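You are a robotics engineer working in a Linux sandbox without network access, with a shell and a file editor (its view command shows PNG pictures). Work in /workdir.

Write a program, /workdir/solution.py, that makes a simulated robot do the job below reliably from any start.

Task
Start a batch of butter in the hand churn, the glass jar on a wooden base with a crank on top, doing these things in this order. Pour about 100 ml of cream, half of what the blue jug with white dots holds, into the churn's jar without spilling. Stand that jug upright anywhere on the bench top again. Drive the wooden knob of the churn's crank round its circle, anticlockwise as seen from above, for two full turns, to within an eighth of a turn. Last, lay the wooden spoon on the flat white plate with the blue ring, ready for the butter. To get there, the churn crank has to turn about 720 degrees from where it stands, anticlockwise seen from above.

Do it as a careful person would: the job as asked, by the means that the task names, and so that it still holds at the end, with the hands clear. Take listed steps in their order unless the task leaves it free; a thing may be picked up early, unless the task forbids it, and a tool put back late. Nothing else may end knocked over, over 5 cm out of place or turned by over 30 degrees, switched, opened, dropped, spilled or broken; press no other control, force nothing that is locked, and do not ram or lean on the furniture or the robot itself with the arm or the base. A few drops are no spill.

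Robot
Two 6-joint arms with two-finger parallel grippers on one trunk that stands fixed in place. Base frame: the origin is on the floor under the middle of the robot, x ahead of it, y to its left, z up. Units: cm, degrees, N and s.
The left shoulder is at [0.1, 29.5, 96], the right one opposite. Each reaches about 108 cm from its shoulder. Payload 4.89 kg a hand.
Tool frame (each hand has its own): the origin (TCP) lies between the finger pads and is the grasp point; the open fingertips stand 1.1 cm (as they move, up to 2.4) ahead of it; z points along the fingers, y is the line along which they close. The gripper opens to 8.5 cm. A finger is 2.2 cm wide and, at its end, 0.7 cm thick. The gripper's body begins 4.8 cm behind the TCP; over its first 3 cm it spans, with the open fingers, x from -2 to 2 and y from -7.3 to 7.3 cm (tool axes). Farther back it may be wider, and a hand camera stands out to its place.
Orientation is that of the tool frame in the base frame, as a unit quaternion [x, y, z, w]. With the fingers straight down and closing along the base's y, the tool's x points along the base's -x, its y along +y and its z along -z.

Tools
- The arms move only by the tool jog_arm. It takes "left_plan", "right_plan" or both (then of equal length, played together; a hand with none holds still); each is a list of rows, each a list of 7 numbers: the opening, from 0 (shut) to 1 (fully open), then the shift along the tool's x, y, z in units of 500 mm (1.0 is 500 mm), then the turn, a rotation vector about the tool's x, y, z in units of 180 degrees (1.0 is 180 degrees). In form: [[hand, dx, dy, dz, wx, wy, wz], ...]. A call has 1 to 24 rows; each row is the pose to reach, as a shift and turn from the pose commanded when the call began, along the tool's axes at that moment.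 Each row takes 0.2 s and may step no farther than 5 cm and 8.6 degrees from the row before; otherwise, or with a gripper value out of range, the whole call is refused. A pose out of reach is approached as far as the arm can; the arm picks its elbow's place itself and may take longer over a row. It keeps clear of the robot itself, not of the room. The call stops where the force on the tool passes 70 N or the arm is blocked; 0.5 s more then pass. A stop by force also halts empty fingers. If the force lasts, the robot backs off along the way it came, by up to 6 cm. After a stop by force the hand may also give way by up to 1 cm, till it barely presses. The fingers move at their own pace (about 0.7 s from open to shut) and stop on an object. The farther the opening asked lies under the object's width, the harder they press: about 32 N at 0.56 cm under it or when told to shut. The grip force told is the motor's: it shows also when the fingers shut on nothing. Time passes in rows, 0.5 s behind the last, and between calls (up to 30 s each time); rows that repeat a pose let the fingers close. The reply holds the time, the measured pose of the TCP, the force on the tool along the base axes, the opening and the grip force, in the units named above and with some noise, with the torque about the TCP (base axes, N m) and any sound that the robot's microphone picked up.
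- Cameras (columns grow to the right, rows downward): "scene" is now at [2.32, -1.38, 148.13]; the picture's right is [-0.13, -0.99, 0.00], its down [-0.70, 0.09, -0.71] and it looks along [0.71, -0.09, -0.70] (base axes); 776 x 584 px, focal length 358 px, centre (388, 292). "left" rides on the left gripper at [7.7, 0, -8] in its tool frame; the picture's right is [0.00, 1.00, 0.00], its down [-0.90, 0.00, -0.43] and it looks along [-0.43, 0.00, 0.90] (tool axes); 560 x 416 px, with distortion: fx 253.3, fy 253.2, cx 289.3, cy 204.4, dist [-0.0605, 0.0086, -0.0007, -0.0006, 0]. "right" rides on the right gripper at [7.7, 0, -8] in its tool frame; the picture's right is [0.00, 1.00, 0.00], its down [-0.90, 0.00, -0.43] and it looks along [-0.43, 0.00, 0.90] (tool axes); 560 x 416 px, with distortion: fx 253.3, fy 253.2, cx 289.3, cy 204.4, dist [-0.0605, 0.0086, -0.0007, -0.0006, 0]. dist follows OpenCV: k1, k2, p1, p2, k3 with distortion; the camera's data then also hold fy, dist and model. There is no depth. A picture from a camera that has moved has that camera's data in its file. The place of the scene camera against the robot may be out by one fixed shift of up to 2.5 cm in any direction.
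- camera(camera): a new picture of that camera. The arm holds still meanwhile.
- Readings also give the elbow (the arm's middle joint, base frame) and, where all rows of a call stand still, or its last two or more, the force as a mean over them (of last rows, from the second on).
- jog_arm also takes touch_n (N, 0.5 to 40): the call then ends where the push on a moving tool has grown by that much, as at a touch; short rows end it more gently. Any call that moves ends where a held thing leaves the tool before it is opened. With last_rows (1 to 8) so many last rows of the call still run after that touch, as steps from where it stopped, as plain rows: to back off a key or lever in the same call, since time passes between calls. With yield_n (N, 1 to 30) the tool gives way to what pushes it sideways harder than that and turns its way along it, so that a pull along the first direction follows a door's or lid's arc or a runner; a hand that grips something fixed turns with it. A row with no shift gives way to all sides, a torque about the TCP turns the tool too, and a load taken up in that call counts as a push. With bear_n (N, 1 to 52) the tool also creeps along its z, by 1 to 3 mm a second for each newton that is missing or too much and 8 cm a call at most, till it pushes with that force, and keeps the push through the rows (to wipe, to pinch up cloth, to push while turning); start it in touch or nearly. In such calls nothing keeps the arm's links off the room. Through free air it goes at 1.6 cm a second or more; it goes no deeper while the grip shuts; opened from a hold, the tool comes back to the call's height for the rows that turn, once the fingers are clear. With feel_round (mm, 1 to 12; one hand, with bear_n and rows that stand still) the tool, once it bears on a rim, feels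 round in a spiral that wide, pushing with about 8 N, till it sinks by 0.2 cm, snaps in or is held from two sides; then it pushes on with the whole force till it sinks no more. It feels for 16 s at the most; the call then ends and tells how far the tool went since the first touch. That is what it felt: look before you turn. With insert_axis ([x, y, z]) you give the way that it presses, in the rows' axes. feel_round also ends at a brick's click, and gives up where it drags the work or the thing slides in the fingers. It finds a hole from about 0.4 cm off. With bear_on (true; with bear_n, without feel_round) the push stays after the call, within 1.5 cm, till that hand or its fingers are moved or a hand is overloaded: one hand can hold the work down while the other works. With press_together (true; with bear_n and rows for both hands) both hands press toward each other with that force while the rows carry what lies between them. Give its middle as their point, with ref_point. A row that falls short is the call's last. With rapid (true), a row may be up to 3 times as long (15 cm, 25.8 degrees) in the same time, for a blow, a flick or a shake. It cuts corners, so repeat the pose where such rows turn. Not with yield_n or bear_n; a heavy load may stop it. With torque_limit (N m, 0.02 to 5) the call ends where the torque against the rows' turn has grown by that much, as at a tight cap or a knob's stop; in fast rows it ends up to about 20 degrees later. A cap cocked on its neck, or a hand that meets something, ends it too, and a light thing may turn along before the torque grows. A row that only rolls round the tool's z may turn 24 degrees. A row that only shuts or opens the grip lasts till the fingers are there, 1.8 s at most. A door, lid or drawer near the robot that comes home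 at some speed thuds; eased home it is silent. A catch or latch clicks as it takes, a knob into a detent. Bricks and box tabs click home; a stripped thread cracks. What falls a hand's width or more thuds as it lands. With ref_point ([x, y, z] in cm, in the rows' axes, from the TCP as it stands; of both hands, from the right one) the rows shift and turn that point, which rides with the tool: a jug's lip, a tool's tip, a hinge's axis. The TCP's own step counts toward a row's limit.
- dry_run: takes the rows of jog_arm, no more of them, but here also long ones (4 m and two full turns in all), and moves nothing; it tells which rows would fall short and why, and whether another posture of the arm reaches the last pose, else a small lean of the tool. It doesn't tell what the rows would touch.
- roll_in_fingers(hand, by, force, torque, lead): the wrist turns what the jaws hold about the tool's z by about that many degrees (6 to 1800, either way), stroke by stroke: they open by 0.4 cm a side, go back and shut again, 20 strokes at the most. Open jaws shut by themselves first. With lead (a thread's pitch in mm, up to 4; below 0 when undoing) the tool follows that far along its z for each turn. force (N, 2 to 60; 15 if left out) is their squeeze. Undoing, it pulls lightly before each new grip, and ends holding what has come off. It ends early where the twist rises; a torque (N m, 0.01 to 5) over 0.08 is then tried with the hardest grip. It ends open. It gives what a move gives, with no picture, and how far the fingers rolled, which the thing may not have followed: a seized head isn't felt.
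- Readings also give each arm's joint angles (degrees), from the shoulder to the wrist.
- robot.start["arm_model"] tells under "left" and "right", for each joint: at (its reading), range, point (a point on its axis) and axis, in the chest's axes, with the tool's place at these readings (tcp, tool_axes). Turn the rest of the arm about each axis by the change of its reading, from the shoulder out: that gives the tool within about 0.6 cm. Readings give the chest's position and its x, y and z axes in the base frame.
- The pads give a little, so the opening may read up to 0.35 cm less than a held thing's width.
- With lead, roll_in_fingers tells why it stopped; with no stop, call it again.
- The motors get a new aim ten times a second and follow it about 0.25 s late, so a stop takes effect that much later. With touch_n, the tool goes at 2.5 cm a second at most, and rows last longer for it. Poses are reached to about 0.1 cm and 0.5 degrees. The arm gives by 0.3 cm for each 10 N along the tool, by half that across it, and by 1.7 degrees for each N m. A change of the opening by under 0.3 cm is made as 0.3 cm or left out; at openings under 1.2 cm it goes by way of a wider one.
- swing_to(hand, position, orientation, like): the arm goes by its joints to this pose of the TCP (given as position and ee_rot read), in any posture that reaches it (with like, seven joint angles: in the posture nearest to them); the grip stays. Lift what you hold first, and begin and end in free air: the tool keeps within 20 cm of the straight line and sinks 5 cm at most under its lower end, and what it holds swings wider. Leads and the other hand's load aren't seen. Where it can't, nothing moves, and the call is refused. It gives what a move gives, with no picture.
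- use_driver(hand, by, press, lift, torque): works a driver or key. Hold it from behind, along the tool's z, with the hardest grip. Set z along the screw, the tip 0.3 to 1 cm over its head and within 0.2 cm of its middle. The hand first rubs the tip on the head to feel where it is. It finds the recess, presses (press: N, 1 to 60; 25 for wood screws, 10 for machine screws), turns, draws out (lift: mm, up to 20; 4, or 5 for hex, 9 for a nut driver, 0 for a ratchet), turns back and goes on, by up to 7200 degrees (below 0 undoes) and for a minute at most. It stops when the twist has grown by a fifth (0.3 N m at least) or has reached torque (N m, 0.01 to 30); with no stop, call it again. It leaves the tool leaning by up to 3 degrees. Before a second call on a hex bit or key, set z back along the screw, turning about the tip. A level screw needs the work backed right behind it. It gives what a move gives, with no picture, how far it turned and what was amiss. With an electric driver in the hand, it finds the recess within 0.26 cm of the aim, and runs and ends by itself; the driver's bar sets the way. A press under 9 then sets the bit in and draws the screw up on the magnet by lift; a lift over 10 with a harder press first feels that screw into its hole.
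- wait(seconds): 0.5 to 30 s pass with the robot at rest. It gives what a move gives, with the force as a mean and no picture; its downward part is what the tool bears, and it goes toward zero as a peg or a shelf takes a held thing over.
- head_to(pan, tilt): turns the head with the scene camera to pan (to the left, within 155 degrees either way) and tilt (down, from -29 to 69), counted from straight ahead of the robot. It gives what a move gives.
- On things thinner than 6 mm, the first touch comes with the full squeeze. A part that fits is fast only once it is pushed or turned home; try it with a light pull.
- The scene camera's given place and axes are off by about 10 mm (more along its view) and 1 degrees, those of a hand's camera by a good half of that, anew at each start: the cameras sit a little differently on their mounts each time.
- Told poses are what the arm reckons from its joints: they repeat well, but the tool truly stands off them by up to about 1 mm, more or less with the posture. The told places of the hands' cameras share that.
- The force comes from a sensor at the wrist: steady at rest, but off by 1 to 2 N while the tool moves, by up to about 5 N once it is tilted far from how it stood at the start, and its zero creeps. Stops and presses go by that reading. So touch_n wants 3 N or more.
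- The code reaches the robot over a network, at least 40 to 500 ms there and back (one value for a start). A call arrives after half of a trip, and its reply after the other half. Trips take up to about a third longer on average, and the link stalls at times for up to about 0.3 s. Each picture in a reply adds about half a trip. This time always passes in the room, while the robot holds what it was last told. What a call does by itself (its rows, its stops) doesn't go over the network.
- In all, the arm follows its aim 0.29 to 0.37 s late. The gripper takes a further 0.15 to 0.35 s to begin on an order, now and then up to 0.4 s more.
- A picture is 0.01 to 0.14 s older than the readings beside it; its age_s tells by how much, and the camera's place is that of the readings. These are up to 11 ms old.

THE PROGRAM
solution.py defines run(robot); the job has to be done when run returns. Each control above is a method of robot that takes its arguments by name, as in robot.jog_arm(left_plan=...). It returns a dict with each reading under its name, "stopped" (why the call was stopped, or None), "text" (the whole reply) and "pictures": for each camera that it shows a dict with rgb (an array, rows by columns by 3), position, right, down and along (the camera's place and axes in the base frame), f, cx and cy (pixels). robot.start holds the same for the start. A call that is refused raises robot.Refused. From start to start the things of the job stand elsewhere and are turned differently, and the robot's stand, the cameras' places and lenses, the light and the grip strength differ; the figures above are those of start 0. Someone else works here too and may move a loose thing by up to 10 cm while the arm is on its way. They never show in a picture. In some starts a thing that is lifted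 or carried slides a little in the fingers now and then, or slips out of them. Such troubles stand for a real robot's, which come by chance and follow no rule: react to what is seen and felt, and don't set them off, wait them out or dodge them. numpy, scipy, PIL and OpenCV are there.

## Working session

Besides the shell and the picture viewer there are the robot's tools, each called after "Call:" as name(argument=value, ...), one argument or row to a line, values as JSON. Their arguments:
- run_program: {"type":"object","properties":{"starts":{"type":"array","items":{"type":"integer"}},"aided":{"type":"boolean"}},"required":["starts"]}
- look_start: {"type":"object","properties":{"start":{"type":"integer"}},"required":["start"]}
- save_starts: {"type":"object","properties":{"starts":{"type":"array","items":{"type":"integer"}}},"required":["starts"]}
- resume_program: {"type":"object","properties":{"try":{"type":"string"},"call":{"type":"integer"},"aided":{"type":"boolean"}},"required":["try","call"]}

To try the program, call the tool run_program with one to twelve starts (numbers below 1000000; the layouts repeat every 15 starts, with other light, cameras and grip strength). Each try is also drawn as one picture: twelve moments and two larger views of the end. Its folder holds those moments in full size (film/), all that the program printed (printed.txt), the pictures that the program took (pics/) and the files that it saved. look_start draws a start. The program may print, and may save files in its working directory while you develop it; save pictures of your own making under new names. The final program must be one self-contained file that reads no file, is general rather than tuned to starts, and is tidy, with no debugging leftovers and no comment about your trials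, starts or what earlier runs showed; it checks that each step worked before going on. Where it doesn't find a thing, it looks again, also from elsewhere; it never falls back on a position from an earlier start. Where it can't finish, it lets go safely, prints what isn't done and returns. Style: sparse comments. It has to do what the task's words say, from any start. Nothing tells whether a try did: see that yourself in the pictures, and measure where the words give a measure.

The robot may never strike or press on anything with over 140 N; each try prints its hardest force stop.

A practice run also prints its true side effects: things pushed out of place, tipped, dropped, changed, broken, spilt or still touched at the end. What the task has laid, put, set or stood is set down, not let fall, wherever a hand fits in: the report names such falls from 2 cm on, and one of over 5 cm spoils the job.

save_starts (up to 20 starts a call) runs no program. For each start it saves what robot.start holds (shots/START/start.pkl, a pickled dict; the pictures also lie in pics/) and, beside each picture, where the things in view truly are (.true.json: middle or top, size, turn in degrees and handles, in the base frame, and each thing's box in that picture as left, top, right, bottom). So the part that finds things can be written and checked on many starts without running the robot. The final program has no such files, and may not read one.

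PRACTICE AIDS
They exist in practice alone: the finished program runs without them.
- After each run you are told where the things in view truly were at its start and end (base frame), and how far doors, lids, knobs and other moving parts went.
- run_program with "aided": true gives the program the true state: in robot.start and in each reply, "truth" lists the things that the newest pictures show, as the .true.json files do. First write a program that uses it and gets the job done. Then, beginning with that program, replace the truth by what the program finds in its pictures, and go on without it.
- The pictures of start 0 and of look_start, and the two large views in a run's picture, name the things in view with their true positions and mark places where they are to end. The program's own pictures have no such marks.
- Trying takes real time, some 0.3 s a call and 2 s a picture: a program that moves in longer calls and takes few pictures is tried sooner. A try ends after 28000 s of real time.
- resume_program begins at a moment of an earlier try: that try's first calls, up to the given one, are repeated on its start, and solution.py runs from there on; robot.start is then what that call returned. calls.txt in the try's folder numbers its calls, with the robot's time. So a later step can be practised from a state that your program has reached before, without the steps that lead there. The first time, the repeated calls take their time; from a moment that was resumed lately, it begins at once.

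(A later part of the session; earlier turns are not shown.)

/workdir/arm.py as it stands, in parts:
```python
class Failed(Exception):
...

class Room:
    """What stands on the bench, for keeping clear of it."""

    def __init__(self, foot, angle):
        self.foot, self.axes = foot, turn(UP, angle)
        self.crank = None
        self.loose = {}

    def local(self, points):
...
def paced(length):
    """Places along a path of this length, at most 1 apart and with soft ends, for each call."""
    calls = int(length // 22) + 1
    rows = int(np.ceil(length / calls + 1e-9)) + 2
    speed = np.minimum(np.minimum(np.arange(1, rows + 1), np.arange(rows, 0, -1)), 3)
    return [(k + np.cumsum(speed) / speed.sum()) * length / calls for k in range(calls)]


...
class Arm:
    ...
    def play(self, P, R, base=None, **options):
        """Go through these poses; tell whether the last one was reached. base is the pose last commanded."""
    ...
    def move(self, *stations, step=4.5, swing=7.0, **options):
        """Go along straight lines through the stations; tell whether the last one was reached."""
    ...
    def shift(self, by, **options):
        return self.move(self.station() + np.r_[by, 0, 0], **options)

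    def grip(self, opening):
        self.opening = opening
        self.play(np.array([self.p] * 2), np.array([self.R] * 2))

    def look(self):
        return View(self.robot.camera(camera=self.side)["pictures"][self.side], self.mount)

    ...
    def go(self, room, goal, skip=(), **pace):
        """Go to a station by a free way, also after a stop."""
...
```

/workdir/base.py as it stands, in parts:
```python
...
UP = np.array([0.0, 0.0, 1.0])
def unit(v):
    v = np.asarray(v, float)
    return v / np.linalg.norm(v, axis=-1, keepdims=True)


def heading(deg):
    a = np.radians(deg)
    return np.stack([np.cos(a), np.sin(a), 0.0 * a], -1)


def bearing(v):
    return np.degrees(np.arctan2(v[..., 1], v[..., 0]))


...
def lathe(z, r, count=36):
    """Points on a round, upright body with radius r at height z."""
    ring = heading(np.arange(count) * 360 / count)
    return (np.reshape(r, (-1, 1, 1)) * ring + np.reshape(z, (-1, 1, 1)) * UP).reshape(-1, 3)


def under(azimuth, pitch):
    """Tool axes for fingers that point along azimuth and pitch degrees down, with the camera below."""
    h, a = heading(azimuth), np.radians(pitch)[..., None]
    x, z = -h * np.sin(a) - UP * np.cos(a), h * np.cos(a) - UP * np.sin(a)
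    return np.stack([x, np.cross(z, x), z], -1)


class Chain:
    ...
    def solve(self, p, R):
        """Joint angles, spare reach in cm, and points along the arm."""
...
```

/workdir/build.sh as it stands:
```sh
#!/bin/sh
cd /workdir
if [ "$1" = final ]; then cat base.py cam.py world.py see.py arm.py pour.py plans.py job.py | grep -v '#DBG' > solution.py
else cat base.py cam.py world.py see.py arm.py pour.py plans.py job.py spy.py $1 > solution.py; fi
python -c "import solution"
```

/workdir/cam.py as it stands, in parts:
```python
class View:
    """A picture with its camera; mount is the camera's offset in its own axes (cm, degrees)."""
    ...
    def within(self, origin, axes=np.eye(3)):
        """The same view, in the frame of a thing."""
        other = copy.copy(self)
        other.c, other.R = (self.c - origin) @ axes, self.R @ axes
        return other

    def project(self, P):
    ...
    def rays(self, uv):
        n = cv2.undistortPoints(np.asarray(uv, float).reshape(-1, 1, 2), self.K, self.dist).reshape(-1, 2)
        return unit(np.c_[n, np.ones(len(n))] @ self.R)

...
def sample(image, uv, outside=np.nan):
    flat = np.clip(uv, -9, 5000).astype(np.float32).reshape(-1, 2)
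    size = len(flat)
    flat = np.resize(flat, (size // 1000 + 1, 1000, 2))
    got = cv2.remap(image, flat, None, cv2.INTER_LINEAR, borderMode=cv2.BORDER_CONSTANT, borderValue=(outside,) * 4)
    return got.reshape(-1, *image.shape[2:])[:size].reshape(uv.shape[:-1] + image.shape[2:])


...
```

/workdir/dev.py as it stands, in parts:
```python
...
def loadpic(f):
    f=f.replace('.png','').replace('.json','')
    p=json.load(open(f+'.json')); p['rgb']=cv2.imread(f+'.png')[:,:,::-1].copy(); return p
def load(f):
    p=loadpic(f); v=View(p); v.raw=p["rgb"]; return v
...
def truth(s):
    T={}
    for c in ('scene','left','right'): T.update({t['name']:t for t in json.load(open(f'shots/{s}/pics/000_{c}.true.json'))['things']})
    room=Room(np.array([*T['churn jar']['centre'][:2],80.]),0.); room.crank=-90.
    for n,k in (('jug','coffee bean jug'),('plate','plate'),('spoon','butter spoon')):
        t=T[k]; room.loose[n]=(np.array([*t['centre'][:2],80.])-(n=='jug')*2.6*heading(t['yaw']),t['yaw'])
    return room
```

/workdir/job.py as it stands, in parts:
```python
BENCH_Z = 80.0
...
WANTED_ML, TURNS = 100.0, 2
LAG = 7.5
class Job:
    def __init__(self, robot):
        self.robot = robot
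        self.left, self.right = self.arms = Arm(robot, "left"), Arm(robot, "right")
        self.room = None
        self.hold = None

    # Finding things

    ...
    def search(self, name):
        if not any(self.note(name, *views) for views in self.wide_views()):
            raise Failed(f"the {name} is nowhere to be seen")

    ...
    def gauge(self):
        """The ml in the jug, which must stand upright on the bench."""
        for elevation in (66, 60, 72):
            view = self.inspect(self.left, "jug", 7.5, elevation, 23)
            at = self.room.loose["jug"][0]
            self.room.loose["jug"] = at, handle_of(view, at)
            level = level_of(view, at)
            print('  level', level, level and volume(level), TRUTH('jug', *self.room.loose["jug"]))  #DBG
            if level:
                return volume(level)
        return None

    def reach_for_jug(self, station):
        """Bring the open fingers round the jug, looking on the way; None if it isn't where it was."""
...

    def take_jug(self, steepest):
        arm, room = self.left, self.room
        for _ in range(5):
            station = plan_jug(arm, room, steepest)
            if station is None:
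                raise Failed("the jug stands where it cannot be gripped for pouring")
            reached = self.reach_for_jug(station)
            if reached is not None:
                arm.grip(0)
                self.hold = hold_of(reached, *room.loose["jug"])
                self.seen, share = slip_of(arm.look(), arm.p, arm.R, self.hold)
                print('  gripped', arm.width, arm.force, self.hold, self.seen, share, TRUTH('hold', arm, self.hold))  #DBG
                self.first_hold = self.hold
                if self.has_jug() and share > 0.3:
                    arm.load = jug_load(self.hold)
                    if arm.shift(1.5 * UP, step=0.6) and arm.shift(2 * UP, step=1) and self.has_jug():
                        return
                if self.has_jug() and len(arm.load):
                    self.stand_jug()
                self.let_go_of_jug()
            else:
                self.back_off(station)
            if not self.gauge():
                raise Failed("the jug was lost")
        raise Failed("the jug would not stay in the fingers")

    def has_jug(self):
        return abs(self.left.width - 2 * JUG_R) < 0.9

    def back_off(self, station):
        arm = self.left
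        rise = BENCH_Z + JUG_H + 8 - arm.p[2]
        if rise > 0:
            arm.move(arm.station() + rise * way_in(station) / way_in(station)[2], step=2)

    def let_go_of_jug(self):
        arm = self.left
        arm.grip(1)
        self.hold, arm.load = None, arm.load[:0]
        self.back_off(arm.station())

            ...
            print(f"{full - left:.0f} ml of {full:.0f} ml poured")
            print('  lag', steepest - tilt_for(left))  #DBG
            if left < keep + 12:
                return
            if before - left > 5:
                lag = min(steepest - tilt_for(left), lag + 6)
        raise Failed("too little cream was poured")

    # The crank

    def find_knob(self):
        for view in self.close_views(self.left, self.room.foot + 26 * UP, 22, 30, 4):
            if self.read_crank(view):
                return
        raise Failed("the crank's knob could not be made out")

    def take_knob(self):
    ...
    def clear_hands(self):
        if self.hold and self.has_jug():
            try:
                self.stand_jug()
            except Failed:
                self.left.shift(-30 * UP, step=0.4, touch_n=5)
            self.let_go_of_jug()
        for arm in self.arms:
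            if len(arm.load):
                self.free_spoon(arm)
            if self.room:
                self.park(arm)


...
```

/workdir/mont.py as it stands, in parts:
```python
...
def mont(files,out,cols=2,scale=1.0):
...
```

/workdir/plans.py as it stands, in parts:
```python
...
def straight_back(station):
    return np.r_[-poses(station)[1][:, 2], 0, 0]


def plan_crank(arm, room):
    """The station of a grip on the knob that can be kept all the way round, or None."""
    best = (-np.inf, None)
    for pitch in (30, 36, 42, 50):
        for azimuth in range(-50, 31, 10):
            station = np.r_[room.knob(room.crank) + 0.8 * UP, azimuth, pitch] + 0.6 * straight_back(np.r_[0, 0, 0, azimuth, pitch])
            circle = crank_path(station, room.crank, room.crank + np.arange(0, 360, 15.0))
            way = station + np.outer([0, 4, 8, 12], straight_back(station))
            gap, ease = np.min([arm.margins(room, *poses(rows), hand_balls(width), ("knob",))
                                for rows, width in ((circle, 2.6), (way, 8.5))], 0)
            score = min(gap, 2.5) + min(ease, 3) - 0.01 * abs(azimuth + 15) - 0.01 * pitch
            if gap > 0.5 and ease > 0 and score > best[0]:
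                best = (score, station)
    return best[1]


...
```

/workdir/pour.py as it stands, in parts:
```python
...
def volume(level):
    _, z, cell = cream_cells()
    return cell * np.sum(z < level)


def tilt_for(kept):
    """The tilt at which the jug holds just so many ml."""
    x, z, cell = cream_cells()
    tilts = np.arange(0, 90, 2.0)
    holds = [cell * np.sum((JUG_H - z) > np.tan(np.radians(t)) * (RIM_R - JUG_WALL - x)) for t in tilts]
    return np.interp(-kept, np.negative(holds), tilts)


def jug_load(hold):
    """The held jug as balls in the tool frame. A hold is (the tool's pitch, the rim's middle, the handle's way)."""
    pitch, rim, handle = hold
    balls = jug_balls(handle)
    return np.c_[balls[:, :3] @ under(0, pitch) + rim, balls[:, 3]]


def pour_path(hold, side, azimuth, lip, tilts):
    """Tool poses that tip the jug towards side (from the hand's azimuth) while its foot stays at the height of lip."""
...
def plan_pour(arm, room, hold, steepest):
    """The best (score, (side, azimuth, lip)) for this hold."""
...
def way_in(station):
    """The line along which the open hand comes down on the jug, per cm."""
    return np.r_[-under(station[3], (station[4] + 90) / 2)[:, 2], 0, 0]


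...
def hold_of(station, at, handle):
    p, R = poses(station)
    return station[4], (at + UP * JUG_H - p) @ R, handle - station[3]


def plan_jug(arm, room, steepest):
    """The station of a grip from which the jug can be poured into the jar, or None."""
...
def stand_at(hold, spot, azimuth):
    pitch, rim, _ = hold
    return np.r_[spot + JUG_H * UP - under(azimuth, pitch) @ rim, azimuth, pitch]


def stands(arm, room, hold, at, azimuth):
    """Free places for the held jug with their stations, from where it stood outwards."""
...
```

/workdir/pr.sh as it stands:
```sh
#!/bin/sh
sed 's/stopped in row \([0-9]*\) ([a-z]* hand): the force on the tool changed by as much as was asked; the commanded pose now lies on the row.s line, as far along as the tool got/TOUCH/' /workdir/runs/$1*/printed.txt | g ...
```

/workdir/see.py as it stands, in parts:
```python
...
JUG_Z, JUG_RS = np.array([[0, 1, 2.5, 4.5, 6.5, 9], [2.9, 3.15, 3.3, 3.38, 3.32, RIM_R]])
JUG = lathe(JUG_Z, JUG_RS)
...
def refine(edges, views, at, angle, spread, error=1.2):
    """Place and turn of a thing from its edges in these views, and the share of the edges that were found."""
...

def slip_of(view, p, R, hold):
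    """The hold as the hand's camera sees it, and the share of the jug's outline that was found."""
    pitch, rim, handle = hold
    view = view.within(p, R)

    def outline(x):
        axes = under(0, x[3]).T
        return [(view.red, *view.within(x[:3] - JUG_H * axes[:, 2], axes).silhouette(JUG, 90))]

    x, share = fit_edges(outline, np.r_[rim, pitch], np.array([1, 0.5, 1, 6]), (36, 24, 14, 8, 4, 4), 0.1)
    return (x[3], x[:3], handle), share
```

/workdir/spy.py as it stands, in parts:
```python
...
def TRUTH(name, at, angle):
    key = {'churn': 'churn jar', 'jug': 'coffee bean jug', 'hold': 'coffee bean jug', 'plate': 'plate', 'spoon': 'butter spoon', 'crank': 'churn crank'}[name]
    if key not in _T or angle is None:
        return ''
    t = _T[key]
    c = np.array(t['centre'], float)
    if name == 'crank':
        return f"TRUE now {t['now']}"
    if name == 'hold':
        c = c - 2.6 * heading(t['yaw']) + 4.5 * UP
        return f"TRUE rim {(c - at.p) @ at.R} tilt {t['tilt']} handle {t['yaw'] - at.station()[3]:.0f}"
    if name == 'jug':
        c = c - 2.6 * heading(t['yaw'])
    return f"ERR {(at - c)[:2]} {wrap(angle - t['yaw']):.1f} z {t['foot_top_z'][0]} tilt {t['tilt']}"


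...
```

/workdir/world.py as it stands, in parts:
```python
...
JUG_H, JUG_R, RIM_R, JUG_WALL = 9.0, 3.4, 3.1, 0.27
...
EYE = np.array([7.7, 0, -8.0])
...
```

View /workdir/v/a.png

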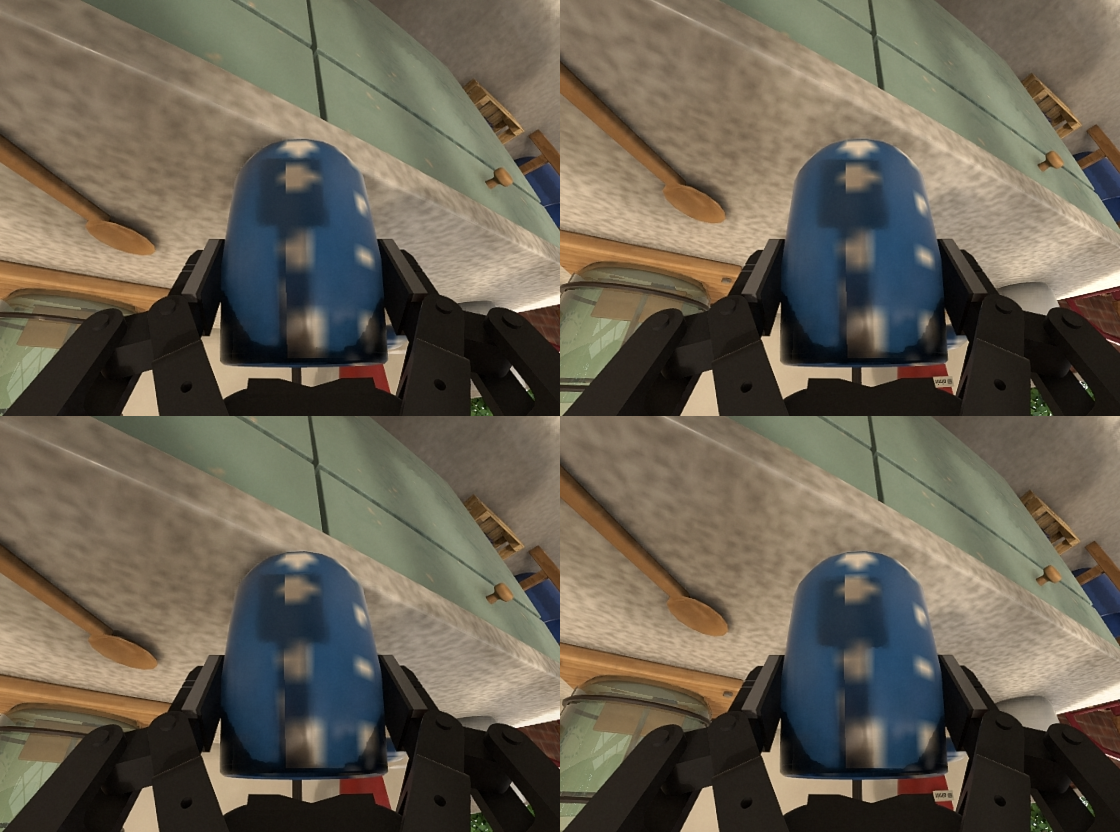

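```bash
cd /workdir && python - <<'E'
s=open('see.py').read()
i=s.index('def slip_of')
s=s[:i]+'''class Grip:
    """Follows the jug in the fingers, against the picture taken when it was gripped."""

    BLURS = (10, 6, 3, 1.5)
    SPREAD = np.array([1, 0.3, 1, 2, 10, 6])

    def __init__(self, view, p, R, hold):
        self.hold, (pitch, rim, _) = hold, hold
        self.axes = under(0, pitch).T
        self.foot = rim - JUG_H * self.axes[:, 2]
        self.middle = -self.foot @ self.axes
        self.x = np.zeros(6)
        view = view.within(p, R).within(self.foot, self.axes)
        body = np.zeros(view.blue.shape, np.uint8)
        cv2.fillConvexPoly(body, cv2.convexHull(view.project(JUG).astype(np.int32)), 1)
        self.layers = []
        for blur in self.BLURS:
            step = int(blur / 2) + 2
            near = cv2.dilate(body, np.ones((int(2 * blur) + 15,) * 2, np.uint8))
            uv = np.argwhere(near[::step, ::step])[:, ::-1] * float(step)
            P = view.c + view.rays(uv)[:, None] * np.arange(2, 22, 0.1)[:, None]
            out = np.maximum(np.hypot(P[..., 0], P[..., 1]) - np.interp(P[..., 2], JUG_Z, JUG_RS), np.abs(P[..., 2] - JUG_H / 2) - JUG_H / 2)
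            P = P[np.arange(len(P)), np.argmin(np.maximum(out, 0), 1)]
            self.layers.append((P, sample(cv2.GaussianBlur(view.blue, (0, 0), blur), uv, 0)))

    def moved(self, P, x):
        return (P - self.middle) @ Rot.from_rotvec(np.radians(x[3:])).as_matrix().T + self.middle + x[:3]

    def follow(self, view, p, R):
        """The hold as it now is, and how well the pictures agree."""
        view, x = view.within(p, R).within(self.foot, self.axes), self.x
        for blur, (P, was) in zip(self.BLURS, self.layers):
            image = cv2.GaussianBlur(view.blue, (0, 0), blur)

            def misfit(x):
                return sample(image, view.project(self.moved(P, x)), 0) - was

            for _ in range(8):
                r = misfit(x)
                J = np.array([misfit(x + d) - misfit(x - d) for d in np.diag(0.02 * self.SPREAD)]).T / 0.04
                w = 1 / (1 + (r / 0.15) ** 2)
                x = x - self.SPREAD * np.linalg.solve(J.T * w @ J + 2 * np.eye(6), J.T * w @ r + 2 * x / self.SPREAD)
        self.x = x
        rim = self.foot + self.axes @ self.moved(JUG_H * UP, x)
        return (self.hold[0] - x[4], rim, self.hold[2] + x[5]), np.corrcoef(was, was + misfit(x))[0, 1]
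'''
open('see.py','w').write(s)
E
cat > t3.py <<'E'
from dev import *
import time
log,(at,handle),mount=pickle.load(open('runs/012_start2/slip.pkl','rb'))
def st(p,R):
    az=bearing(R[:,1])-90
    return np.r_[p,az,np.degrees(np.arctan2(-R[2,2],R[:,2]@heading(az)))]
at=np.array([57.66,22.9,80])
pic,p,R=log[0]; h0=hold_of(st(p,R),at,handle); print(h0)
for pic,p,R in log:
    t=time.time()
    g=Grip(View(log[0][0],mount),log[0][1],log[0][2],h0); t1=time.time()
    h,c=g.follow(View(pic,mount),p,R)
    print(h,c,'true',hold_of(st(p,R),at,handle),g.x,round(t1-t,2),round(time.time()-t1,2))
# held pictures in earlier runs
import re
def tool(pic):
    Rc=np.array([pic['right'],pic['down'],pic['along']]); M=np.array([[0,1,0],[-0.9015,0,-0.4328],[-0.4328,0,0.9015]])
    R=Rc.T@M; return np.array(pic['position'])-R@EYE,R
for run,ids in (('012_start2',(15,19,21,71,74)),):
    pics=[loadpic(f'runs/{run}/pics/{i:03d}_left') for i in ids]
    g=Grip(View(pics[0],mount),*tool(pics[0]),(60,np.array([-1.72,0,-2.58]),54))
    for pic in pics: print(g.follow(View(pic,mount),*tool(pic)),g.x)
E
python t3.py; ls runs/011*/pics | grep png | tr '\n' ' '; ./pr.sh 011 | grep -E 'mount|gripped|hold|pour'
```

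```text
(np.float64(60.169164137501156), array([-1.59, -0.21, -2.3 ]), np.float64(54.169592040103836))
(np.float64(60.17085908141903), array([-1.59, -0.21, -2.3 ]), np.float64(54.168786340723635)) 0.9999999999712348 true (np.float64(60.169164137501156), array([-1.59, -0.21, -2.3 ]), np.float64(54.169592040103836)) [ 0. -0. -0. -0. -0. -0.] 0.19 0.1
(np.float64(60.00112009385528), array([-1.36, -0.25, -1.85]), np.float64(54.27230281857042)) 0.9745004581750925 true (np.float64(59.96967469723475), array([-1.35, -0.21, -1.84]), np.float64(54.19993309747865)) [ 0.01 -0.   -0.51  0.71  0.17  0.1 ] 0.12 0.09
(np.float64(59.74506923820048), array([-0.98, -0.3 , -1.36]), np.float64(54.203381512225576)) 0.9430819284113773 true (np.float64(59.74160048027918), array([-1.  , -0.29, -1.31]), np.float64(54.199551183735096)) [-0.08 -0.07 -1.12  0.26  0.42  0.03] 0.11 0.09
(np.float64(68.14177118118339), array([-1.21, -0.23, -2.2 ]), np.float64(54.387064325886236)) 0.919931564380278 true (np.float64(68.16455932163187), array([-1.24, -0.24, -2.14]), np.float64(54.14021862443599)) [ 0.1   0.01 -0.28  0.38 -7.97  0.22] 0.11 0.09
(np.float64(52.6271058941425), array([-1.36, -0.28, -1.4 ]), np.float64(53.87037662454199)) 0.9559747106645342 true (np.float64(52.82196869423516), array([-1.35, -0.24, -1.49]), np.float64(54.274824436321225)) [-0.11 -0.04 -0.85  0.5   7.54 -0.3 ] 0.12 0.09
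(np.float64(60.2833389267628), array([-2.01, -0.22, -1.57]), np.float64(53.65985236983996)) 0.9874908443288634 true (np.float64(60.12156074739581), array([-2.03, -0.19, -1.51]), np.float64(53.77778987918259)) [ 0.74  0.02 -0.43  0.4  -0.11 -0.51] 0.12 0.09
((np.float64(60.000830387786145), array([-1.72, -0.  , -2.58]), np.float64(53.999988028696066)), np.float64(1.0)) [ 0. -0.  0.  0. -0. -0.]
((np.float64(59.96203023149083), array([-1.71, -0.  , -2.59]), np.float64(53.92367377915116)), np.float64(0.9933712389904861)) [-0.01 -0.    0.   -0.05  0.04 -0.08]
((np.float64(59.951872650860274), array([-1.71,  0.  , -2.59]), np.float64(53.93166662517419)), np.float64(0.9924026412398993)) [-0.01 -0.    0.   -0.08  0.05 -0.07]
((np.float64(60.02361882167256), array([-1.58,  0.  , -2.5 ]), np.float64(54.84382816202443)), np.float64(0.9873402566976828)) [-0.08  0.   -0.14  0.01 -0.02  0.84]
((np.float64(59.88631954432814), array([-1.57, -0.01, -2.51]), np.float64(54.55109386412331)), np.float64(0.977733241953342)) [-0.1  -0.01 -0.14 -0.06  0.11  0.55]
000_left.png 000_right.png 000_scene.png 004_left.png 006_left.png 009_left.png 011_left.png 015_left.png 019_left.png 021_left.png 035_left.png 037_left.png 040_left.png 044_left.png 048_left.png 051_left.png 055_left.png 057_left.png 060_left.png 074_left.png 076_left.png 079_left.png 098_left.png 100_left.png 103_left.png 105_left.png 113_left.png 119_left.png mount [ 0.25 -0.6   0.39  0.11  0.09 -0.09] 0.9347826086956522
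mount [ 0.41 -0.34 -1.11  0.03 -0.24 -0.22] 0.9239130434782609
  gripped 7.15 [ 1.5  -1.29  2.27] (40.0, array([-2.57,  0.  , -1.76]), 49.0) (32.73144078484915, array([-2.78,  0.01, -1.34]), 49.0) 0.4444444444444444 TRUE rim [-2.73 -0.06 -1.54] tilt 0 handle 51
  hold 7.15 (38.02781616027429, array([-2.61, -0.  , -1.58]), 49.0) 0.4444444444444444 TRUE rim [-2.64 -0.08 -1.55] tilt 0 handle 51
  hold 7.15 (41.7958049846082, array([-2.5 ,  0.01, -2.05]), 49.0) 0.4888888888888889 TRUE rim [-2.75 -0.09 -1.53] tilt 0 handle 51
  gripped 7.15 [ 1.27 -0.79  2.51] (40.0, array([-2.57,  0.  , -1.76]), 49.0) (31.410460143754943, array([-2.85, -0.02, -1.14]), 49.0) 0.5222222222222223 TRUE rim [-2.69 -0.12 -1.61] tilt 0 handle 51
  hold 7.15 (40.52015555085879, array([-2.53,  0.01, -1.86]), 49.0) 0.5111111111111111 TRUE rim [-2.72 -0.07 -1.52] tilt 0 handle 51
  pour (-60, -50, array([80.99, 12.87, 98.3 ])) 47.06632324533162 76.14248210023867
  hold 7.15 (39.03640627473236, array([-2.52, -0.1 , -1.8 ]), 49.0) 0.5 TRUE rim [-2.64 -0.13 -1.58] tilt 0 handle 51
  hold 7.15 (39.39608050389842, array([-2.49, -0.02, -1.91]), 49.0) 0.4777777777777778 TRUE rim [-2.62 -0.12 -1.65] tilt 0 handle 51
  hold 7.15 (42.2259598208435, array([-2.46,  0.02, -2.07]), 49.0) 0.4777777777777778 TRUE rim [-2.69 -0.15 -1.49] tilt 0 handle 51
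86 ml of 156 ml poured
```

```bash
cd /workdir && cat > t3.py <<'E'
from dev import *
np.set_printoptions(legacy='1.25')
def tool(pic):
    Rc=np.array([pic['right'],pic['down'],pic['along']]); M=np.array([[0,1,0],[-0.9015,0,-0.4328],[-0.4328,0,0.9015]])
    R=Rc.T@M; return np.array(pic['position'])-R@EYE,R
mount=np.array([ 0.25,-0.6,0.39,0.11,0.09,-0.09])
for run,ids in (('011_start1',(15,19,21)),('011_start1',(40,44,48,51,55,57,60))):
    pics=[loadpic(f'runs/{run}/pics/{i:03d}_left') for i in ids]
    g=Grip(View(pics[0],mount),*tool(pics[0]),(40,np.array([-2.57,0,-1.76]),49))
    for pic in pics: print(g.follow(View(pic,mount),*tool(pic)),g.x)
mont([f'runs/011_start1/pics/{i:03d}_left.png' for i in (40,48,51,55,57,60)],'v/a.png',3,0.8)
E
python t3.py
```

```text
((39.99539884467821, array([-2.57,  0.  , -1.76]), 48.99668424211911), 0.9999967183766575) [-0.    0.   -0.   -0.01  0.   -0.  ]
((39.546876454113224, array([-2.57, -0.01, -1.73]), 48.86463877545204), 0.989715410308563) [-0.   -0.   -0.02  0.04  0.45 -0.14]
((39.557867835226475, array([-2.56, -0.01, -1.73]), 48.83905717811222), 0.9901482541093672) [-0.01 -0.01 -0.02  0.04  0.44 -0.16]
((40.010764810699094, array([-2.57,  0.  , -1.76]), 49.00024021302038), 0.9999999960716229) [ 0.    0.    0.    0.   -0.01  0.  ]
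((45.18012456771851, array([-2.62, -0.11, -4.91]), 49.786980302987395), 0.7367090816607994) [-2.1  -0.06  2.05  0.87 -5.18  0.79]
((40.004936600466955, array([-3.13, -0.05, -4.67]), 50.222305064369124), 0.8132744763405433) [-1.87 -0.02  2.3   0.7  -0.    1.22]
((41.59279630171305, array([-3.08, -0.09, -4.82]), 47.624626713013654), 0.7890480623851197) [-1.93 -0.09  2.35 -0.   -1.59 -1.38]
((40.96229915399369, array([-3.07, -0.09, -4.97]), 45.9466549327273), 0.7722590628134712) [-2.08 -0.07  2.44  0.02 -0.96 -3.05]
((41.867703044294366, array([-3.07, -0.09, -4.83]), 47.70592760017756), 0.7891302515992208) [-1.93 -0.09  2.35  0.02 -1.87 -1.29]
((40.531775371982796, array([-3.12, -0.04, -4.73]), 50.09065279631151), 0.8145289324840126) [-1.89 -0.01  2.32  0.58 -0.53  1.09]
```

View /workdir/v/a.png

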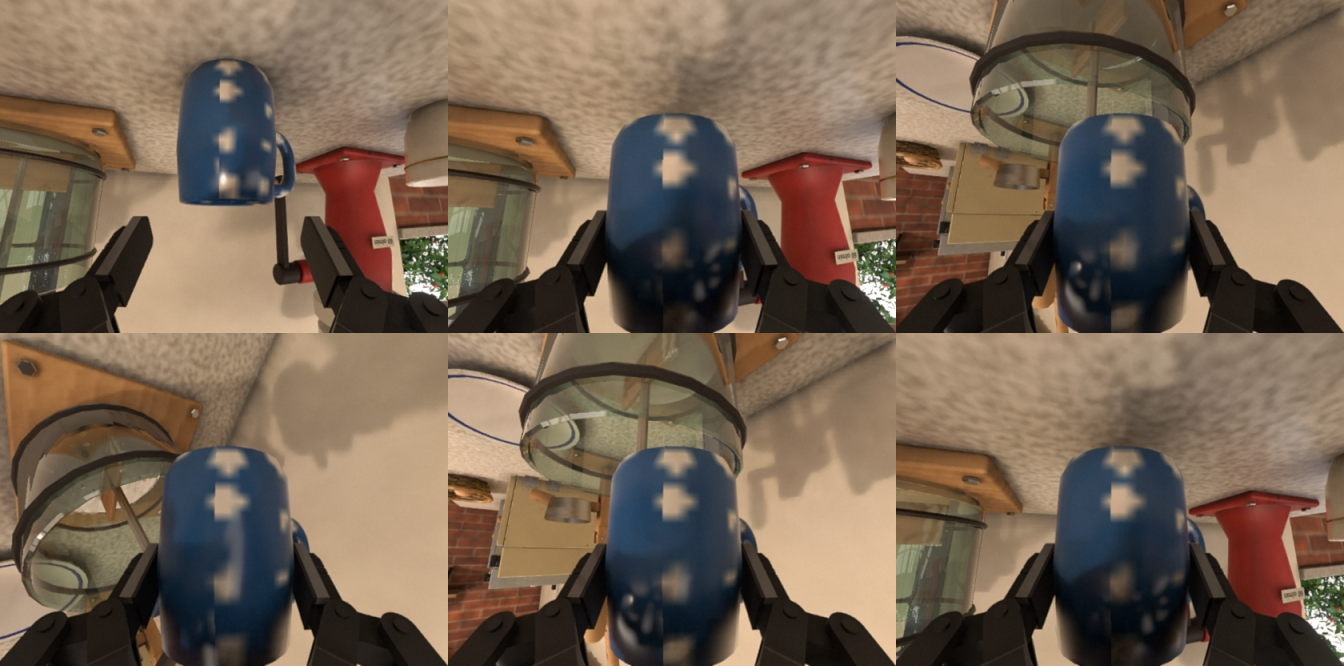

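```bash
cd /workdir && sed -i 's/(40,44,48,51,55,57,60)/(44,48,51,55,57,60)/' t3.py && python t3.py
```

```text
((39.99539884467821, array([-2.57,  0.  , -1.76]), 48.99668424211911), 0.9999967183766575) [-0.    0.   -0.   -0.01  0.   -0.  ]
((39.546876454113224, array([-2.57, -0.01, -1.73]), 48.86463877545204), 0.989715410308563) [-0.   -0.   -0.02  0.04  0.45 -0.14]
((39.557867835226475, array([-2.56, -0.01, -1.73]), 48.83905717811222), 0.9901482541093672) [-0.01 -0.01 -0.02  0.04  0.44 -0.16]
((40.000034077344594, array([-2.57, -0.  , -1.76]), 49.00052512899267), 0.9999998781195134) [ 0. -0. -0. -0. -0.  0.]
((39.5807285674714, array([-2.56, -0.01, -1.73]), 48.76380151027611), 0.9910456209121022) [-0.01 -0.01 -0.02  0.03  0.42 -0.24]
((39.648470872340695, array([-2.55, -0.06, -1.76]), 46.8026917475385), 0.9178428038760575) [-0.04 -0.07 -0.02 -0.44  0.35 -2.2 ]
((41.24424863880578, array([-2.44, -0.01, -1.99]), 47.43582134090397), 0.901724278595935) [-0.19 -0.03  0.04 -0.56 -1.24 -1.56]
((39.59411374273925, array([-2.56, -0.06, -1.75]), 46.79379650150758), 0.9179518619744248) [-0.02 -0.07 -0.01 -0.43  0.41 -2.21]
((39.51009034195292, array([-2.56, -0.01, -1.72]), 48.8290319633567), 0.9927575577235246) [-0.01 -0.01 -0.03  0.03  0.49 -0.17]
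```

```bash
cd /workdir && python - <<'E'
s=open('job.py').read()
a=s.index('    def take_jug'); b=s.index('    # The crank')
s=s[:a]+'''    def take_jug(self, steepest):
        """Grip the jug and lift it; tell whether that worked."""
        arm, room = self.left, self.room
        planned = plan_jug(arm, room, steepest)
        if planned is None:
            raise Failed("the jug stands where it cannot be gripped for pouring")
        station = self.reach_for_jug(planned)
        if station is None:
            return False
        arm.grip(0)
        if not self.has_jug():
            arm.grip(1)
            return False
        self.hold = hold_of(station, *room.loose["jug"])
        self.tracker, arm.load = Tracker(arm.look(), arm.p, arm.R, self.hold), jug_load(self.hold)
        print('  gripped', arm.width, arm.force, self.hold, TRUTH('hold', arm, self.hold))  #DBG
        arm.shift(1.5 * UP, step=0.6) and arm.shift(2 * UP, step=1)
        return True

    def has_jug(self):
        return self.left.opening == 0 and abs(self.left.width - 2 * JUG_R) < 1.0

    def let_go_of_jug(self):
        arm = self.left
        if self.has_jug():
            arm.grip(1)
        self.hold, arm.load = None, arm.load[:0]
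        rise, way = BENCH_Z + JUG_H + 8 - arm.p[2], way_in(arm.station())
        if rise > 0:
            arm.move(arm.station() + rise * way / way[2], step=2)
        if arm.opening < 1:
            arm.grip(1)

    def check_hold(self):
        """Follow what the jug has slid in the fingers; tell whether that is worth a new plan."""
        arm = self.left
        if not self.has_jug():
            raise Slipped("the jug slipped out of the fingers")
        hold, agreement = self.tracker.follow(arm.look(), arm.p, arm.R)
        print('  hold', arm.width, self.tracker.x, round(agreement, 2), TRUTH('hold', arm, hold))  #DBG
        if agreement < 0.6 or (abs(hold[0] - self.hold[0]) < 2 and np.linalg.norm(hold[1] - self.hold[1]) < 0.4):
            return False
        self.hold, arm.load = hold, jug_load(hold)
        return True

    def carry_jug(self, station):
        return self.left.go(self.room, station, ("jug",), step=2.2, swing=5.0)

    def tilt_jug(self, hold, plan, goal):
        arm = self.left
        tilt = np.degrees(np.arccos(np.clip((arm.R @ under(0, hold[0]).T)[2, 2], -1, 1)))
        share = paced(abs(goal - tilt) / 4.5 + 0.1)[0]
        return arm.play(*pour_path(hold, *plan, tilt + (goal - tilt) * share / share[-1]))

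    def tip_jug(self, onset, steepest):
        """Pour over the jar up to the steepest tilt, unless the jug sits too badly in the fingers for it."""
        arm, ready = self.left, max(onset - 14, 4)
        self.check_hold()
        for _ in range(5):
            hold = self.hold
            plan = plan_pour(arm, self.room, hold, steepest)[1]
            if plan is None or not self.tracker.firm():
                return
            print('  pour', plan, onset, steepest)  #DBG
            arrived = self.carry_jug(np.r_[pour_path(hold, *plan, np.zeros(1))[0][0], plan[1], hold[0]])
            if self.check_hold() or not arrived:
                continue
            tilted = self.tilt_jug(hold, plan, ready)
            steady = not self.check_hold() and tilted
            if steady:
                tilts = np.r_[np.linspace(ready, steepest, 13)[1:], np.full(7, steepest), steepest - np.cumsum([4, 7, 7, 7, 7])]
                arm.play(*pour_path(hold, *plan, np.maximum(tilts, 0)))
                self.wet = True
                arm.look()  #DBG
            self.tilt_jug(hold, plan, 0) or self.tilt_jug(hold, plan, 0)
            if steady:
                return

    def stand_jug(self):
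        """Set the jug down where it stood, or else near there, by touch."""
        arm, room = self.left, self.room
        self.check_hold()
        at, handle = room.loose["jug"]
        for spot, station in islice(stands(arm, room, self.hold, at, handle - self.hold[2]), 5):
            arrived = self.carry_jug(station + [0, 0, 3, 0, 0])
            if self.check_hold() and arrived:
                station = stand_at(self.hold, spot, station[3])
                arm.move(station + [0, 0, 2.5, 0, 0], step=1, swing=3)
            if not arrived:
                continue
            arm.move(station + [0, 0, 1.2, 0, 0], step=0.6, touch_n=5) and arm.move(station - [0, 0, 1.5, 0, 0], step=0.25, touch_n=5)
            print('  stood', arm.stopped, arm.p - station[:3], arm.force)  #DBG
            touched = bool(arm.stopped)
            self.check_hold()
            if touched and arm.p[2] < stand_at(self.hold, spot, station[3])[2] + 0.9:
                room.loose["jug"] = spot, station[3] + self.hold[2]
                return
            arm.shift(3 * UP, step=1)
        raise Failed("no place was found to stand the jug on")

    def pour_once(self, onset, steepest):
        try:
            if self.take_jug(steepest):
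                self.tip_jug(onset, steepest)
                self.stand_jug()
        except Slipped as trouble:
            print(trouble)
        self.let_go_of_jug()

    def pour_cream(self):
        full = left = self.gauge()
        keep, lag = full - (WANTED_ML + full / 2) / 2, LAG
        for _ in range(9):
            steepest, self.wet = tilt_for(keep) + lag, False
            self.pour_once(tilt_for(left), steepest)
            if not self.wet:
                self.gauge()
                continue
            # The film on the jug's wall has to drain before the level shows.
            self.robot.wait(seconds=12)
            before, left = left, self.gauge()
            print(f"{full - left:.0f} ml of {full:.0f} ml poured")
            print('  lag', steepest - tilt_for(left))  #DBG
            if left < keep + 12:
                return
            if before - left > 5:
                lag = min(steepest - tilt_for(left), lag + 6)
        raise Failed("too little cream was poured")

'''+s[b:]
s=s.replace('''                return volume(level)
        return None
''','''                return volume(level)
        raise Failed("the jug does not stand upright with cream in it")
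''')
s=s.replace('''        self.hold = None

''','''        self.hold = self.tracker = None
        self.wet = False

''',1)
s=s.replace('''            except Failed:
                self.left.shift(-30 * UP, step=0.4, touch_n=5)
''','''            except Failed:
                if self.has_jug():
                    self.left.shift(-30 * UP, step=0.4, touch_n=5)
''')
open('job.py','w').write(s)
s=open('see.py').read()
s=s.replace('class Grip:','class Tracker:')
s=s.replace('''    def follow(self''','''    def firm(self):
        return np.linalg.norm(self.x[:3]) < 1.4 and abs(self.x[4]) < 15

    def follow(self''')
open('see.py','w').write(s)
s=open('arm.py').read()
s=s.replace('''class Room:''','''class Slipped(Failed):
    pass


class Room:''')
open('arm.py','w').write(s)
s=open('plans.py').read()
s=s.replace('+ 0.6 * straight_back(np.r_','+ 0.3 * straight_back(np.r_')
open('plans.py','w').write(s)
E
cat > ex4.py <<'E'


def PICK(job, steps):
    arm = job.left
    def weigh(n=4):
        for k in range(n):
            arm.shift(0.35 * UP)
            a = job.robot.wait(seconds=5)['left_mean force']; arm.grip(1); b = job.robot.wait(seconds=5)['left_mean force']
            print('WEIGHT', round(b[2] - a[2], 2), a, b)
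            if k < n - 1:
                arm.shift(-0.33 * UP); arm.grip(0)
    def first():
        full = job.gauge(); job.take_jug(75); job.stand_jug(); weigh(); job.let_go_of_jug()
        for a, b in ((tilt_for(full), 74), (62, 100)):
            job.take_jug(b); job.tip_jug(a, b); job.stand_jug(); weigh(); job.let_go_of_jug(); job.gauge()
    return steps[:1] + [('weigh', first)]
E
./build.sh ex4.py
```

```text
(no output)
```

Call:
run_program(
  starts=[0],
  aided=true,
)

```text
start 0: the program ran to its end; ended at 345 s after 141 calls; force stops 0; side effects: none; picture: runs/013_start0/film.png
truly, at the start (base frame, cm): coffee bean jug middle [78.8, 29.0, 84.5], turned 155.0 degrees; churn jar middle [93.0, 10.0, 89.3], turned -90.0 degrees; dairy bench top [84.0, -32.0, 80.0], turned -90.0 degrees; churn crank middle [93.0, 6.9, 98.8], turned to 0.0 degrees (shut 0.0, open 360.0); butter spoon middle [63.1, 8.0, 80.4], turned 169.0 degrees; plate middle [75.3, -22.1, 81.2], turned -110.0 degrees
truly, at the end (base frame, cm): coffee bean jug middle [80.6, 28.4, 84.5], turned 161.0 degrees; churn jar middle [93.0, 10.0, 89.3], turned -90.0 degrees; dairy bench top [84.0, -32.0, 80.0], turned -90.0 degrees; churn crank middle [93.0, 6.9, 98.8], turned to 0.0 degrees (shut 0.0, open 360.0); butter spoon middle [63.1, 8.0, 80.4], turned 169.0 degrees; plate middle [75.3, -22.1, 81.2], turned -110.0 degrees
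truly, parts that move: churn crank turns from 0 (shut) to 360 (open) degrees: 0 at the start, 0 to 0 on the way, 0 at the end; separator crank turns from 0 (shut) to 360 (open) degrees: 0 at the start, 0 to 0 on the way, 0 at the end; separator cock turns from 0 (shut) to 90 (open) degrees: 0 at the start, 0 to 0 on the way, 0 at the end; first dairy drawer slides from 0 (shut) to 374 (open) mm: -0 at the start, -0 to -0 on the way, -0 at the end; second dairy drawer slides from 0 (shut) to 374 (open) mm: -0 at the start, -0 to -0 on the way, -0 at the end
by as much as was asked; the commanded pose now lies on the row's line, as far along as the tool got [-0.    0.08 -0.01] [0.3 0.3 0.5]
  hold 6.85 [ 0.01 -0.04  0.01 -0.11  0.05 -0.01] 0.91 TRUE rim [-1.85 -0.01 -2.61] tilt 0 handle 180
WEIGHT 1.57 [0.05, -0.2, -1.76] [0.15, -0.21, -0.19]
WEIGHT 1.88 [-0.25, 0.08, -2.42] [-0.06, 0.12, -0.54]
WEIGHT 1.73 [0.23, -0.18, -2.1] [-0.19, 0.02, -0.37]
WEIGHT 1.83 [0.16, -0.04, -2.2] [-0.2, 0.08, -0.37]
  see jug [0.3] [81.86 27.72 79.99] 0.3410745391855574 ERR [-0.28  0.11] -159.7 z 80.0 tilt 0
  level score 0.35
  level 3.1563710016417987 75.06400000000002 ERR [-0.28  0.11] -1.0 z 80.0 tilt 0
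  see jug [0.37] [81.64 27.66 80.03] 0.04348609307512774 ERR [-0.5   0.05] -160.0 z 80.0 tilt 0
  see jug [0.39] [81.63 27.68 80.04] 2.4630773562079336 ERR [-0.51  0.07] -157.5 z 80.0 tilt 0
  gripped 7.15 [-0.28  0.61  0.19] (60.0, array([-1.72,  0.  , -2.58]), 159.0) TRUE rim [-2.19  0.01 -2.29] tilt 0 handle 160
  hold 7.15 [-0.01 -0.01 -0.01 -0.09  0.21 -0.38] 1.0 TRUE rim [-2.11 -0.09 -2.28] tilt 1 handle 160
  pour (-45, -80, array([88.89, 13.99, 98.3 ])) 62 100
  hold 7.15 [-0.    0.02 -0.02 -0.11  0.07 -1.33] 0.88 TRUE rim [-2.13 -0.12 -2.29] tilt 0 handle 160
  hold 7.15 [-0.06  0.03  0.02  0.07 -0.3  -0.86] 0.89 TRUE rim [ 0.18  3.22 -3.8 ] tilt 48 handle 181
  hold 7.15 [ 0.05  0.02 -0.05 -0.15 -0.05 -1.56] 0.87 TRUE rim [-2.13 -0.08 -2.24] tilt 0 handle 160
  hold 7.15 [-0.01 -0.06 -0.01  0.07  0.17 -0.21] 1.0 TRUE rim [-2.15 -0.03 -2.34] tilt 0 handle 160
  SHORT left 267.1 stopped in row 9 (left hand): the force on the tool changed by as much as was asked; the commanded pose now lies on the row's line, as far along as the tool got [81.46 27.64 85.93] [81.43 27.68 84.4 ] 0.25682321825064736 [0.  0.5 0.8]
  stood stopped in row 9 (left hand): the force on the tool changed by as much as was asked; the commanded pose now lies on the row's line, as far along as the tool got [ 0.03 -0.04  0.03] [0.  0.5 0.8]
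  hold 7.15 [ 0.04 -0.01 -0.03  0.05  0.07  0.  ] 1.0 TRUE rim [-2.13 -0.02 -2.32] tilt 0 handle 160
WEIGHT 1.15 [0.0, 0.14, -1.68] [-0.24, 0.24, -0.53]
WEIGHT 1.01 [0.06, 0.05, -1.13] [-0.07, 0.25, -0.12]
WEIGHT 1.16 [-0.41, 0.5, -1.32] [-0.29, 0.4, -0.16]
WEIGHT 1.09 [-0.52, 0.38, -1.62] [-0.39, 0.3, -0.53]
  see jug [0.38] [82.69 27.68 80.01] -1.2647138239196027 ERR [-0.37  0.13] -162.3 z 80.0 tilt 0
  level score 1.66
  level 1.656935916305564 32.17600000000001 ERR [-0.37  0.13] -2.0 z 80.0 tilt 0
time 339.4
```

```bash
cd /workdir && ./pr.sh 013 | grep -E 'WEIGHT|level|gripped|pour|SHORT|stood|hold'
```

```text
  level score 0.46
  level 5.897267764910838 156.30400000000003 ERR [-0.25  0.09] -2.0 z 80.0 tilt 0
  gripped 7.0 [-0.54  0.01  0.42] (68.0, array([-1.3 ,  0.  , -2.82]), 173.0) TRUE rim [-1.76  0.   -2.58] tilt 0 handle 175
  hold 7.0 [-0.02 -0.02  0.02 -0.04  0.06 -0.21] 1.0 TRUE rim [-1.74 -0.03 -2.59] tilt 0 handle 175
  hold 7.0 [-0.02  0.01 -0.02 -0.04  0.04 -0.19] 1.0 TRUE rim [-1.8   0.01 -2.6 ] tilt 0 handle 175
  stood TOUCH [-0.02  0.02  0.05] [-0.3  0.3 -2. ]
  hold 7.0 [ 0.02 -0.   -0.01 -0.07  0.05  0.  ] 1.0 TRUE rim [-1.78  0.02 -2.57] tilt 0 handle 175
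WEIGHT 2.97 [-0.24, -0.19, -3.17] [-0.2, 0.02, -0.2]
WEIGHT 2.64 [0.04, 0.26, -3.33] [-0.01, 0.37, -0.69]
WEIGHT 2.46 [-0.27, -0.15, -2.85] [-0.12, 0.1, -0.39]
WEIGHT 3.05 [0.05, 0.06, -3.5] [0.53, 0.19, -0.45]
  gripped 6.85 [-0.13  0.04  0.29] (68.0, array([-1.3 ,  0.  , -2.82]), 173.0) TRUE rim [-1.84  0.02 -2.61] tilt 0 handle 180
  hold 6.85 [ 0.02 -0.01  0.05  0.    0.06  0.09] 0.99 TRUE rim [-1.85  0.05 -2.65] tilt 0 handle 180
  pour (-45, -60, array([89.89, 12.99, 98.3 ])) 47.06632324533162 74
  hold 6.85 [ 0.01 -0.02  0.06 -0.62 -0.11 -0.7 ] 0.9 TRUE rim [-1.82  0.09 -2.63] tilt 0 handle 180
  hold 6.85 [ 0.05 -0.04  0.04 -0.66 -0.39 -0.87] 0.93 TRUE rim [-0.17  2.21 -3.46] tilt 33 handle 190
  hold 6.85 [ 0.03 -0.02  0.03 -0.63 -0.13 -0.57] 0.81 TRUE rim [-1.81  0.04 -2.63] tilt 1 handle 180
  hold 6.85 [ 0.02 -0.01  0.02 -0.13  0.07  0.02] 0.9 TRUE rim [-1.85  0.06 -2.62] tilt 1 handle 180
  stood TOUCH [-0.    0.08 -0.01] [0.3 0.3 0.5]
  hold 6.85 [ 0.01 -0.04  0.01 -0.11  0.05 -0.01] 0.91 TRUE rim [-1.85 -0.01 -2.61] tilt 0 handle 180
WEIGHT 1.57 [0.05, -0.2, -1.76] [0.15, -0.21, -0.19]
WEIGHT 1.88 [-0.25, 0.08, -2.42] [-0.06, 0.12, -0.54]
WEIGHT 1.73 [0.23, -0.18, -2.1] [-0.19, 0.02, -0.37]
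WEIGHT 1.83 [0.16, -0.04, -2.2] [-0.2, 0.08, -0.37]
  level score 0.35
  level 3.1563710016417987 75.06400000000002 ERR [-0.28  0.11] -1.0 z 80.0 tilt 0
  gripped 7.15 [-0.28  0.61  0.19] (60.0, array([-1.72,  0.  , -2.58]), 159.0) TRUE rim [-2.19  0.01 -2.29] tilt 0 handle 160
  hold 7.15 [-0.01 -0.01 -0.01 -0.09  0.21 -0.38] 1.0 TRUE rim [-2.11 -0.09 -2.28] tilt 1 handle 160
  pour (-45, -80, array([88.89, 13.99, 98.3 ])) 62 100
  hold 7.15 [-0.    0.02 -0.02 -0.11  0.07 -1.33] 0.88 TRUE rim [-2.13 -0.12 -2.29] tilt 0 handle 160
  hold 7.15 [-0.06  0.03  0.02  0.07 -0.3  -0.86] 0.89 TRUE rim [ 0.18  3.22 -3.8 ] tilt 48 handle 181
  hold 7.15 [ 0.05  0.02 -0.05 -0.15 -0.05 -1.56] 0.87 TRUE rim [-2.13 -0.08 -2.24] tilt 0 handle 160
  hold 7.15 [-0.01 -0.06 -0.01  0.07  0.17 -0.21] 1.0 TRUE rim [-2.15 -0.03 -2.34] tilt 0 handle 160
  stood TOUCH [ 0.03 -0.04  0.03] [0.  0.5 0.8]
  hold 7.15 [ 0.04 -0.01 -0.03  0.05  0.07  0.  ] 1.0 TRUE rim [-2.13 -0.02 -2.32] tilt 0 handle 160
WEIGHT 1.15 [0.0, 0.14, -1.68] [-0.24, 0.24, -0.53]
WEIGHT 1.01 [0.06, 0.05, -1.13] [-0.07, 0.25, -0.12]
WEIGHT 1.16 [-0.41, 0.5, -1.32] [-0.29, 0.4, -0.16]
WEIGHT 1.09 [-0.52, 0.38, -1.62] [-0.39, 0.3, -0.53]
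  level score 1.66
  level 1.656935916305564 32.17600000000001 ERR [-0.37  0.13] -2.0 z 80.0 tilt 0
```

```bash
cd /workdir && sed -i 's/2\.6 \* heading/2.38 * heading/g' spy.py && sed -i 's/2\.6\*heading/2.38*heading/' dev.py && cat > t3.py <<'E'
from dev import *
import dev
np.set_printoptions(legacy='1.25')
sets=[('013_start0',(78.8,29.0,155),None),('012_start2',None,None),('011_start1',None,None)]
import re
for run in ('013_start0','012_start2','011_start1'):
    txt=open(f'runs/{run}/printed.txt').read()
    mount=np.array(re.search(r'mount \[(.*?)\]',txt).group(1).split(),float)
    n=int(run[-1]); T=truth(n); at0=T.loose['jug'][0]
    ids=sorted(int(os.path.basename(f)[:3]) for f in glob.glob(f'runs/{run}/pics/*_left.png'))[2:5]
    for i in ids:
        v=View(loadpic(f'runs/{run}/pics/{i:03d}_left'),mount); out=[]
        for k in (1,1.015,1.03):
            dev.JUG=lathe(JUG_Z,JUG_RS*k)
            at,a,share=refine(jug_edges,[v],at0,0,(1.5,1.5,0.03,3))
            d=unit((at0-v.c)*[1,1,0]); e=at-at0
            out.append(f'{e@d:5.2f} {e@np.cross(UP,d):5.2f} {e[2]:5.2f} sh {share:.2f}')
        print(run,i,round(np.linalg.norm(v.c-at0-4.5*UP),1),' | '.join(out))
E
python t3.py
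```

```text
013_start0 6 26.4 -0.05 -0.01  0.01 sh 0.70 | -0.05 -0.01 -0.04 sh 0.70 | -0.04  0.00 -0.06 sh 0.72
013_start0 8 22.0 -0.11 -0.03  0.04 sh 0.53 | -0.11 -0.02 -0.00 sh 0.53 | -0.11 -0.02 -0.03 sh 0.54
013_start0 11 16.8 -0.29 -0.05  0.10 sh 0.62 | -0.19 -0.03  0.04 sh 0.61 | -0.10 -0.01 -0.02 sh 0.55
012_start2 6 26.0 -0.00 -0.05  0.02 sh 0.76 |  0.00 -0.04 -0.02 sh 0.74 | -0.01 -0.03 -0.06 sh 0.68
012_start2 9 21.7 -0.09 -0.08  0.02 sh 0.66 | -0.06 -0.09 -0.01 sh 0.75 | -0.03 -0.08 -0.03 sh 0.74
012_start2 11 16.6 -0.34 -0.06  0.11 sh 0.74 | -0.24 -0.07  0.06 sh 0.67 | -0.13 -0.07  0.00 sh 0.67
011_start1 6 25.3  0.01 -0.15 -0.03 sh 0.75 |  0.02 -0.13 -0.05 sh 0.66 |  0.03 -0.11 -0.05 sh 0.49
011_start1 9 19.6 -0.35 -0.12  0.02 sh 0.66 | -0.26 -0.12 -0.01 sh 0.59 | -0.16 -0.13 -0.05 sh 0.54
011_start1 11 15.0 -0.37 -0.11 -0.01 sh 0.66 | -0.27 -0.11 -0.02 sh 0.67 | -0.18 -0.09 -0.04 sh 0.63
```

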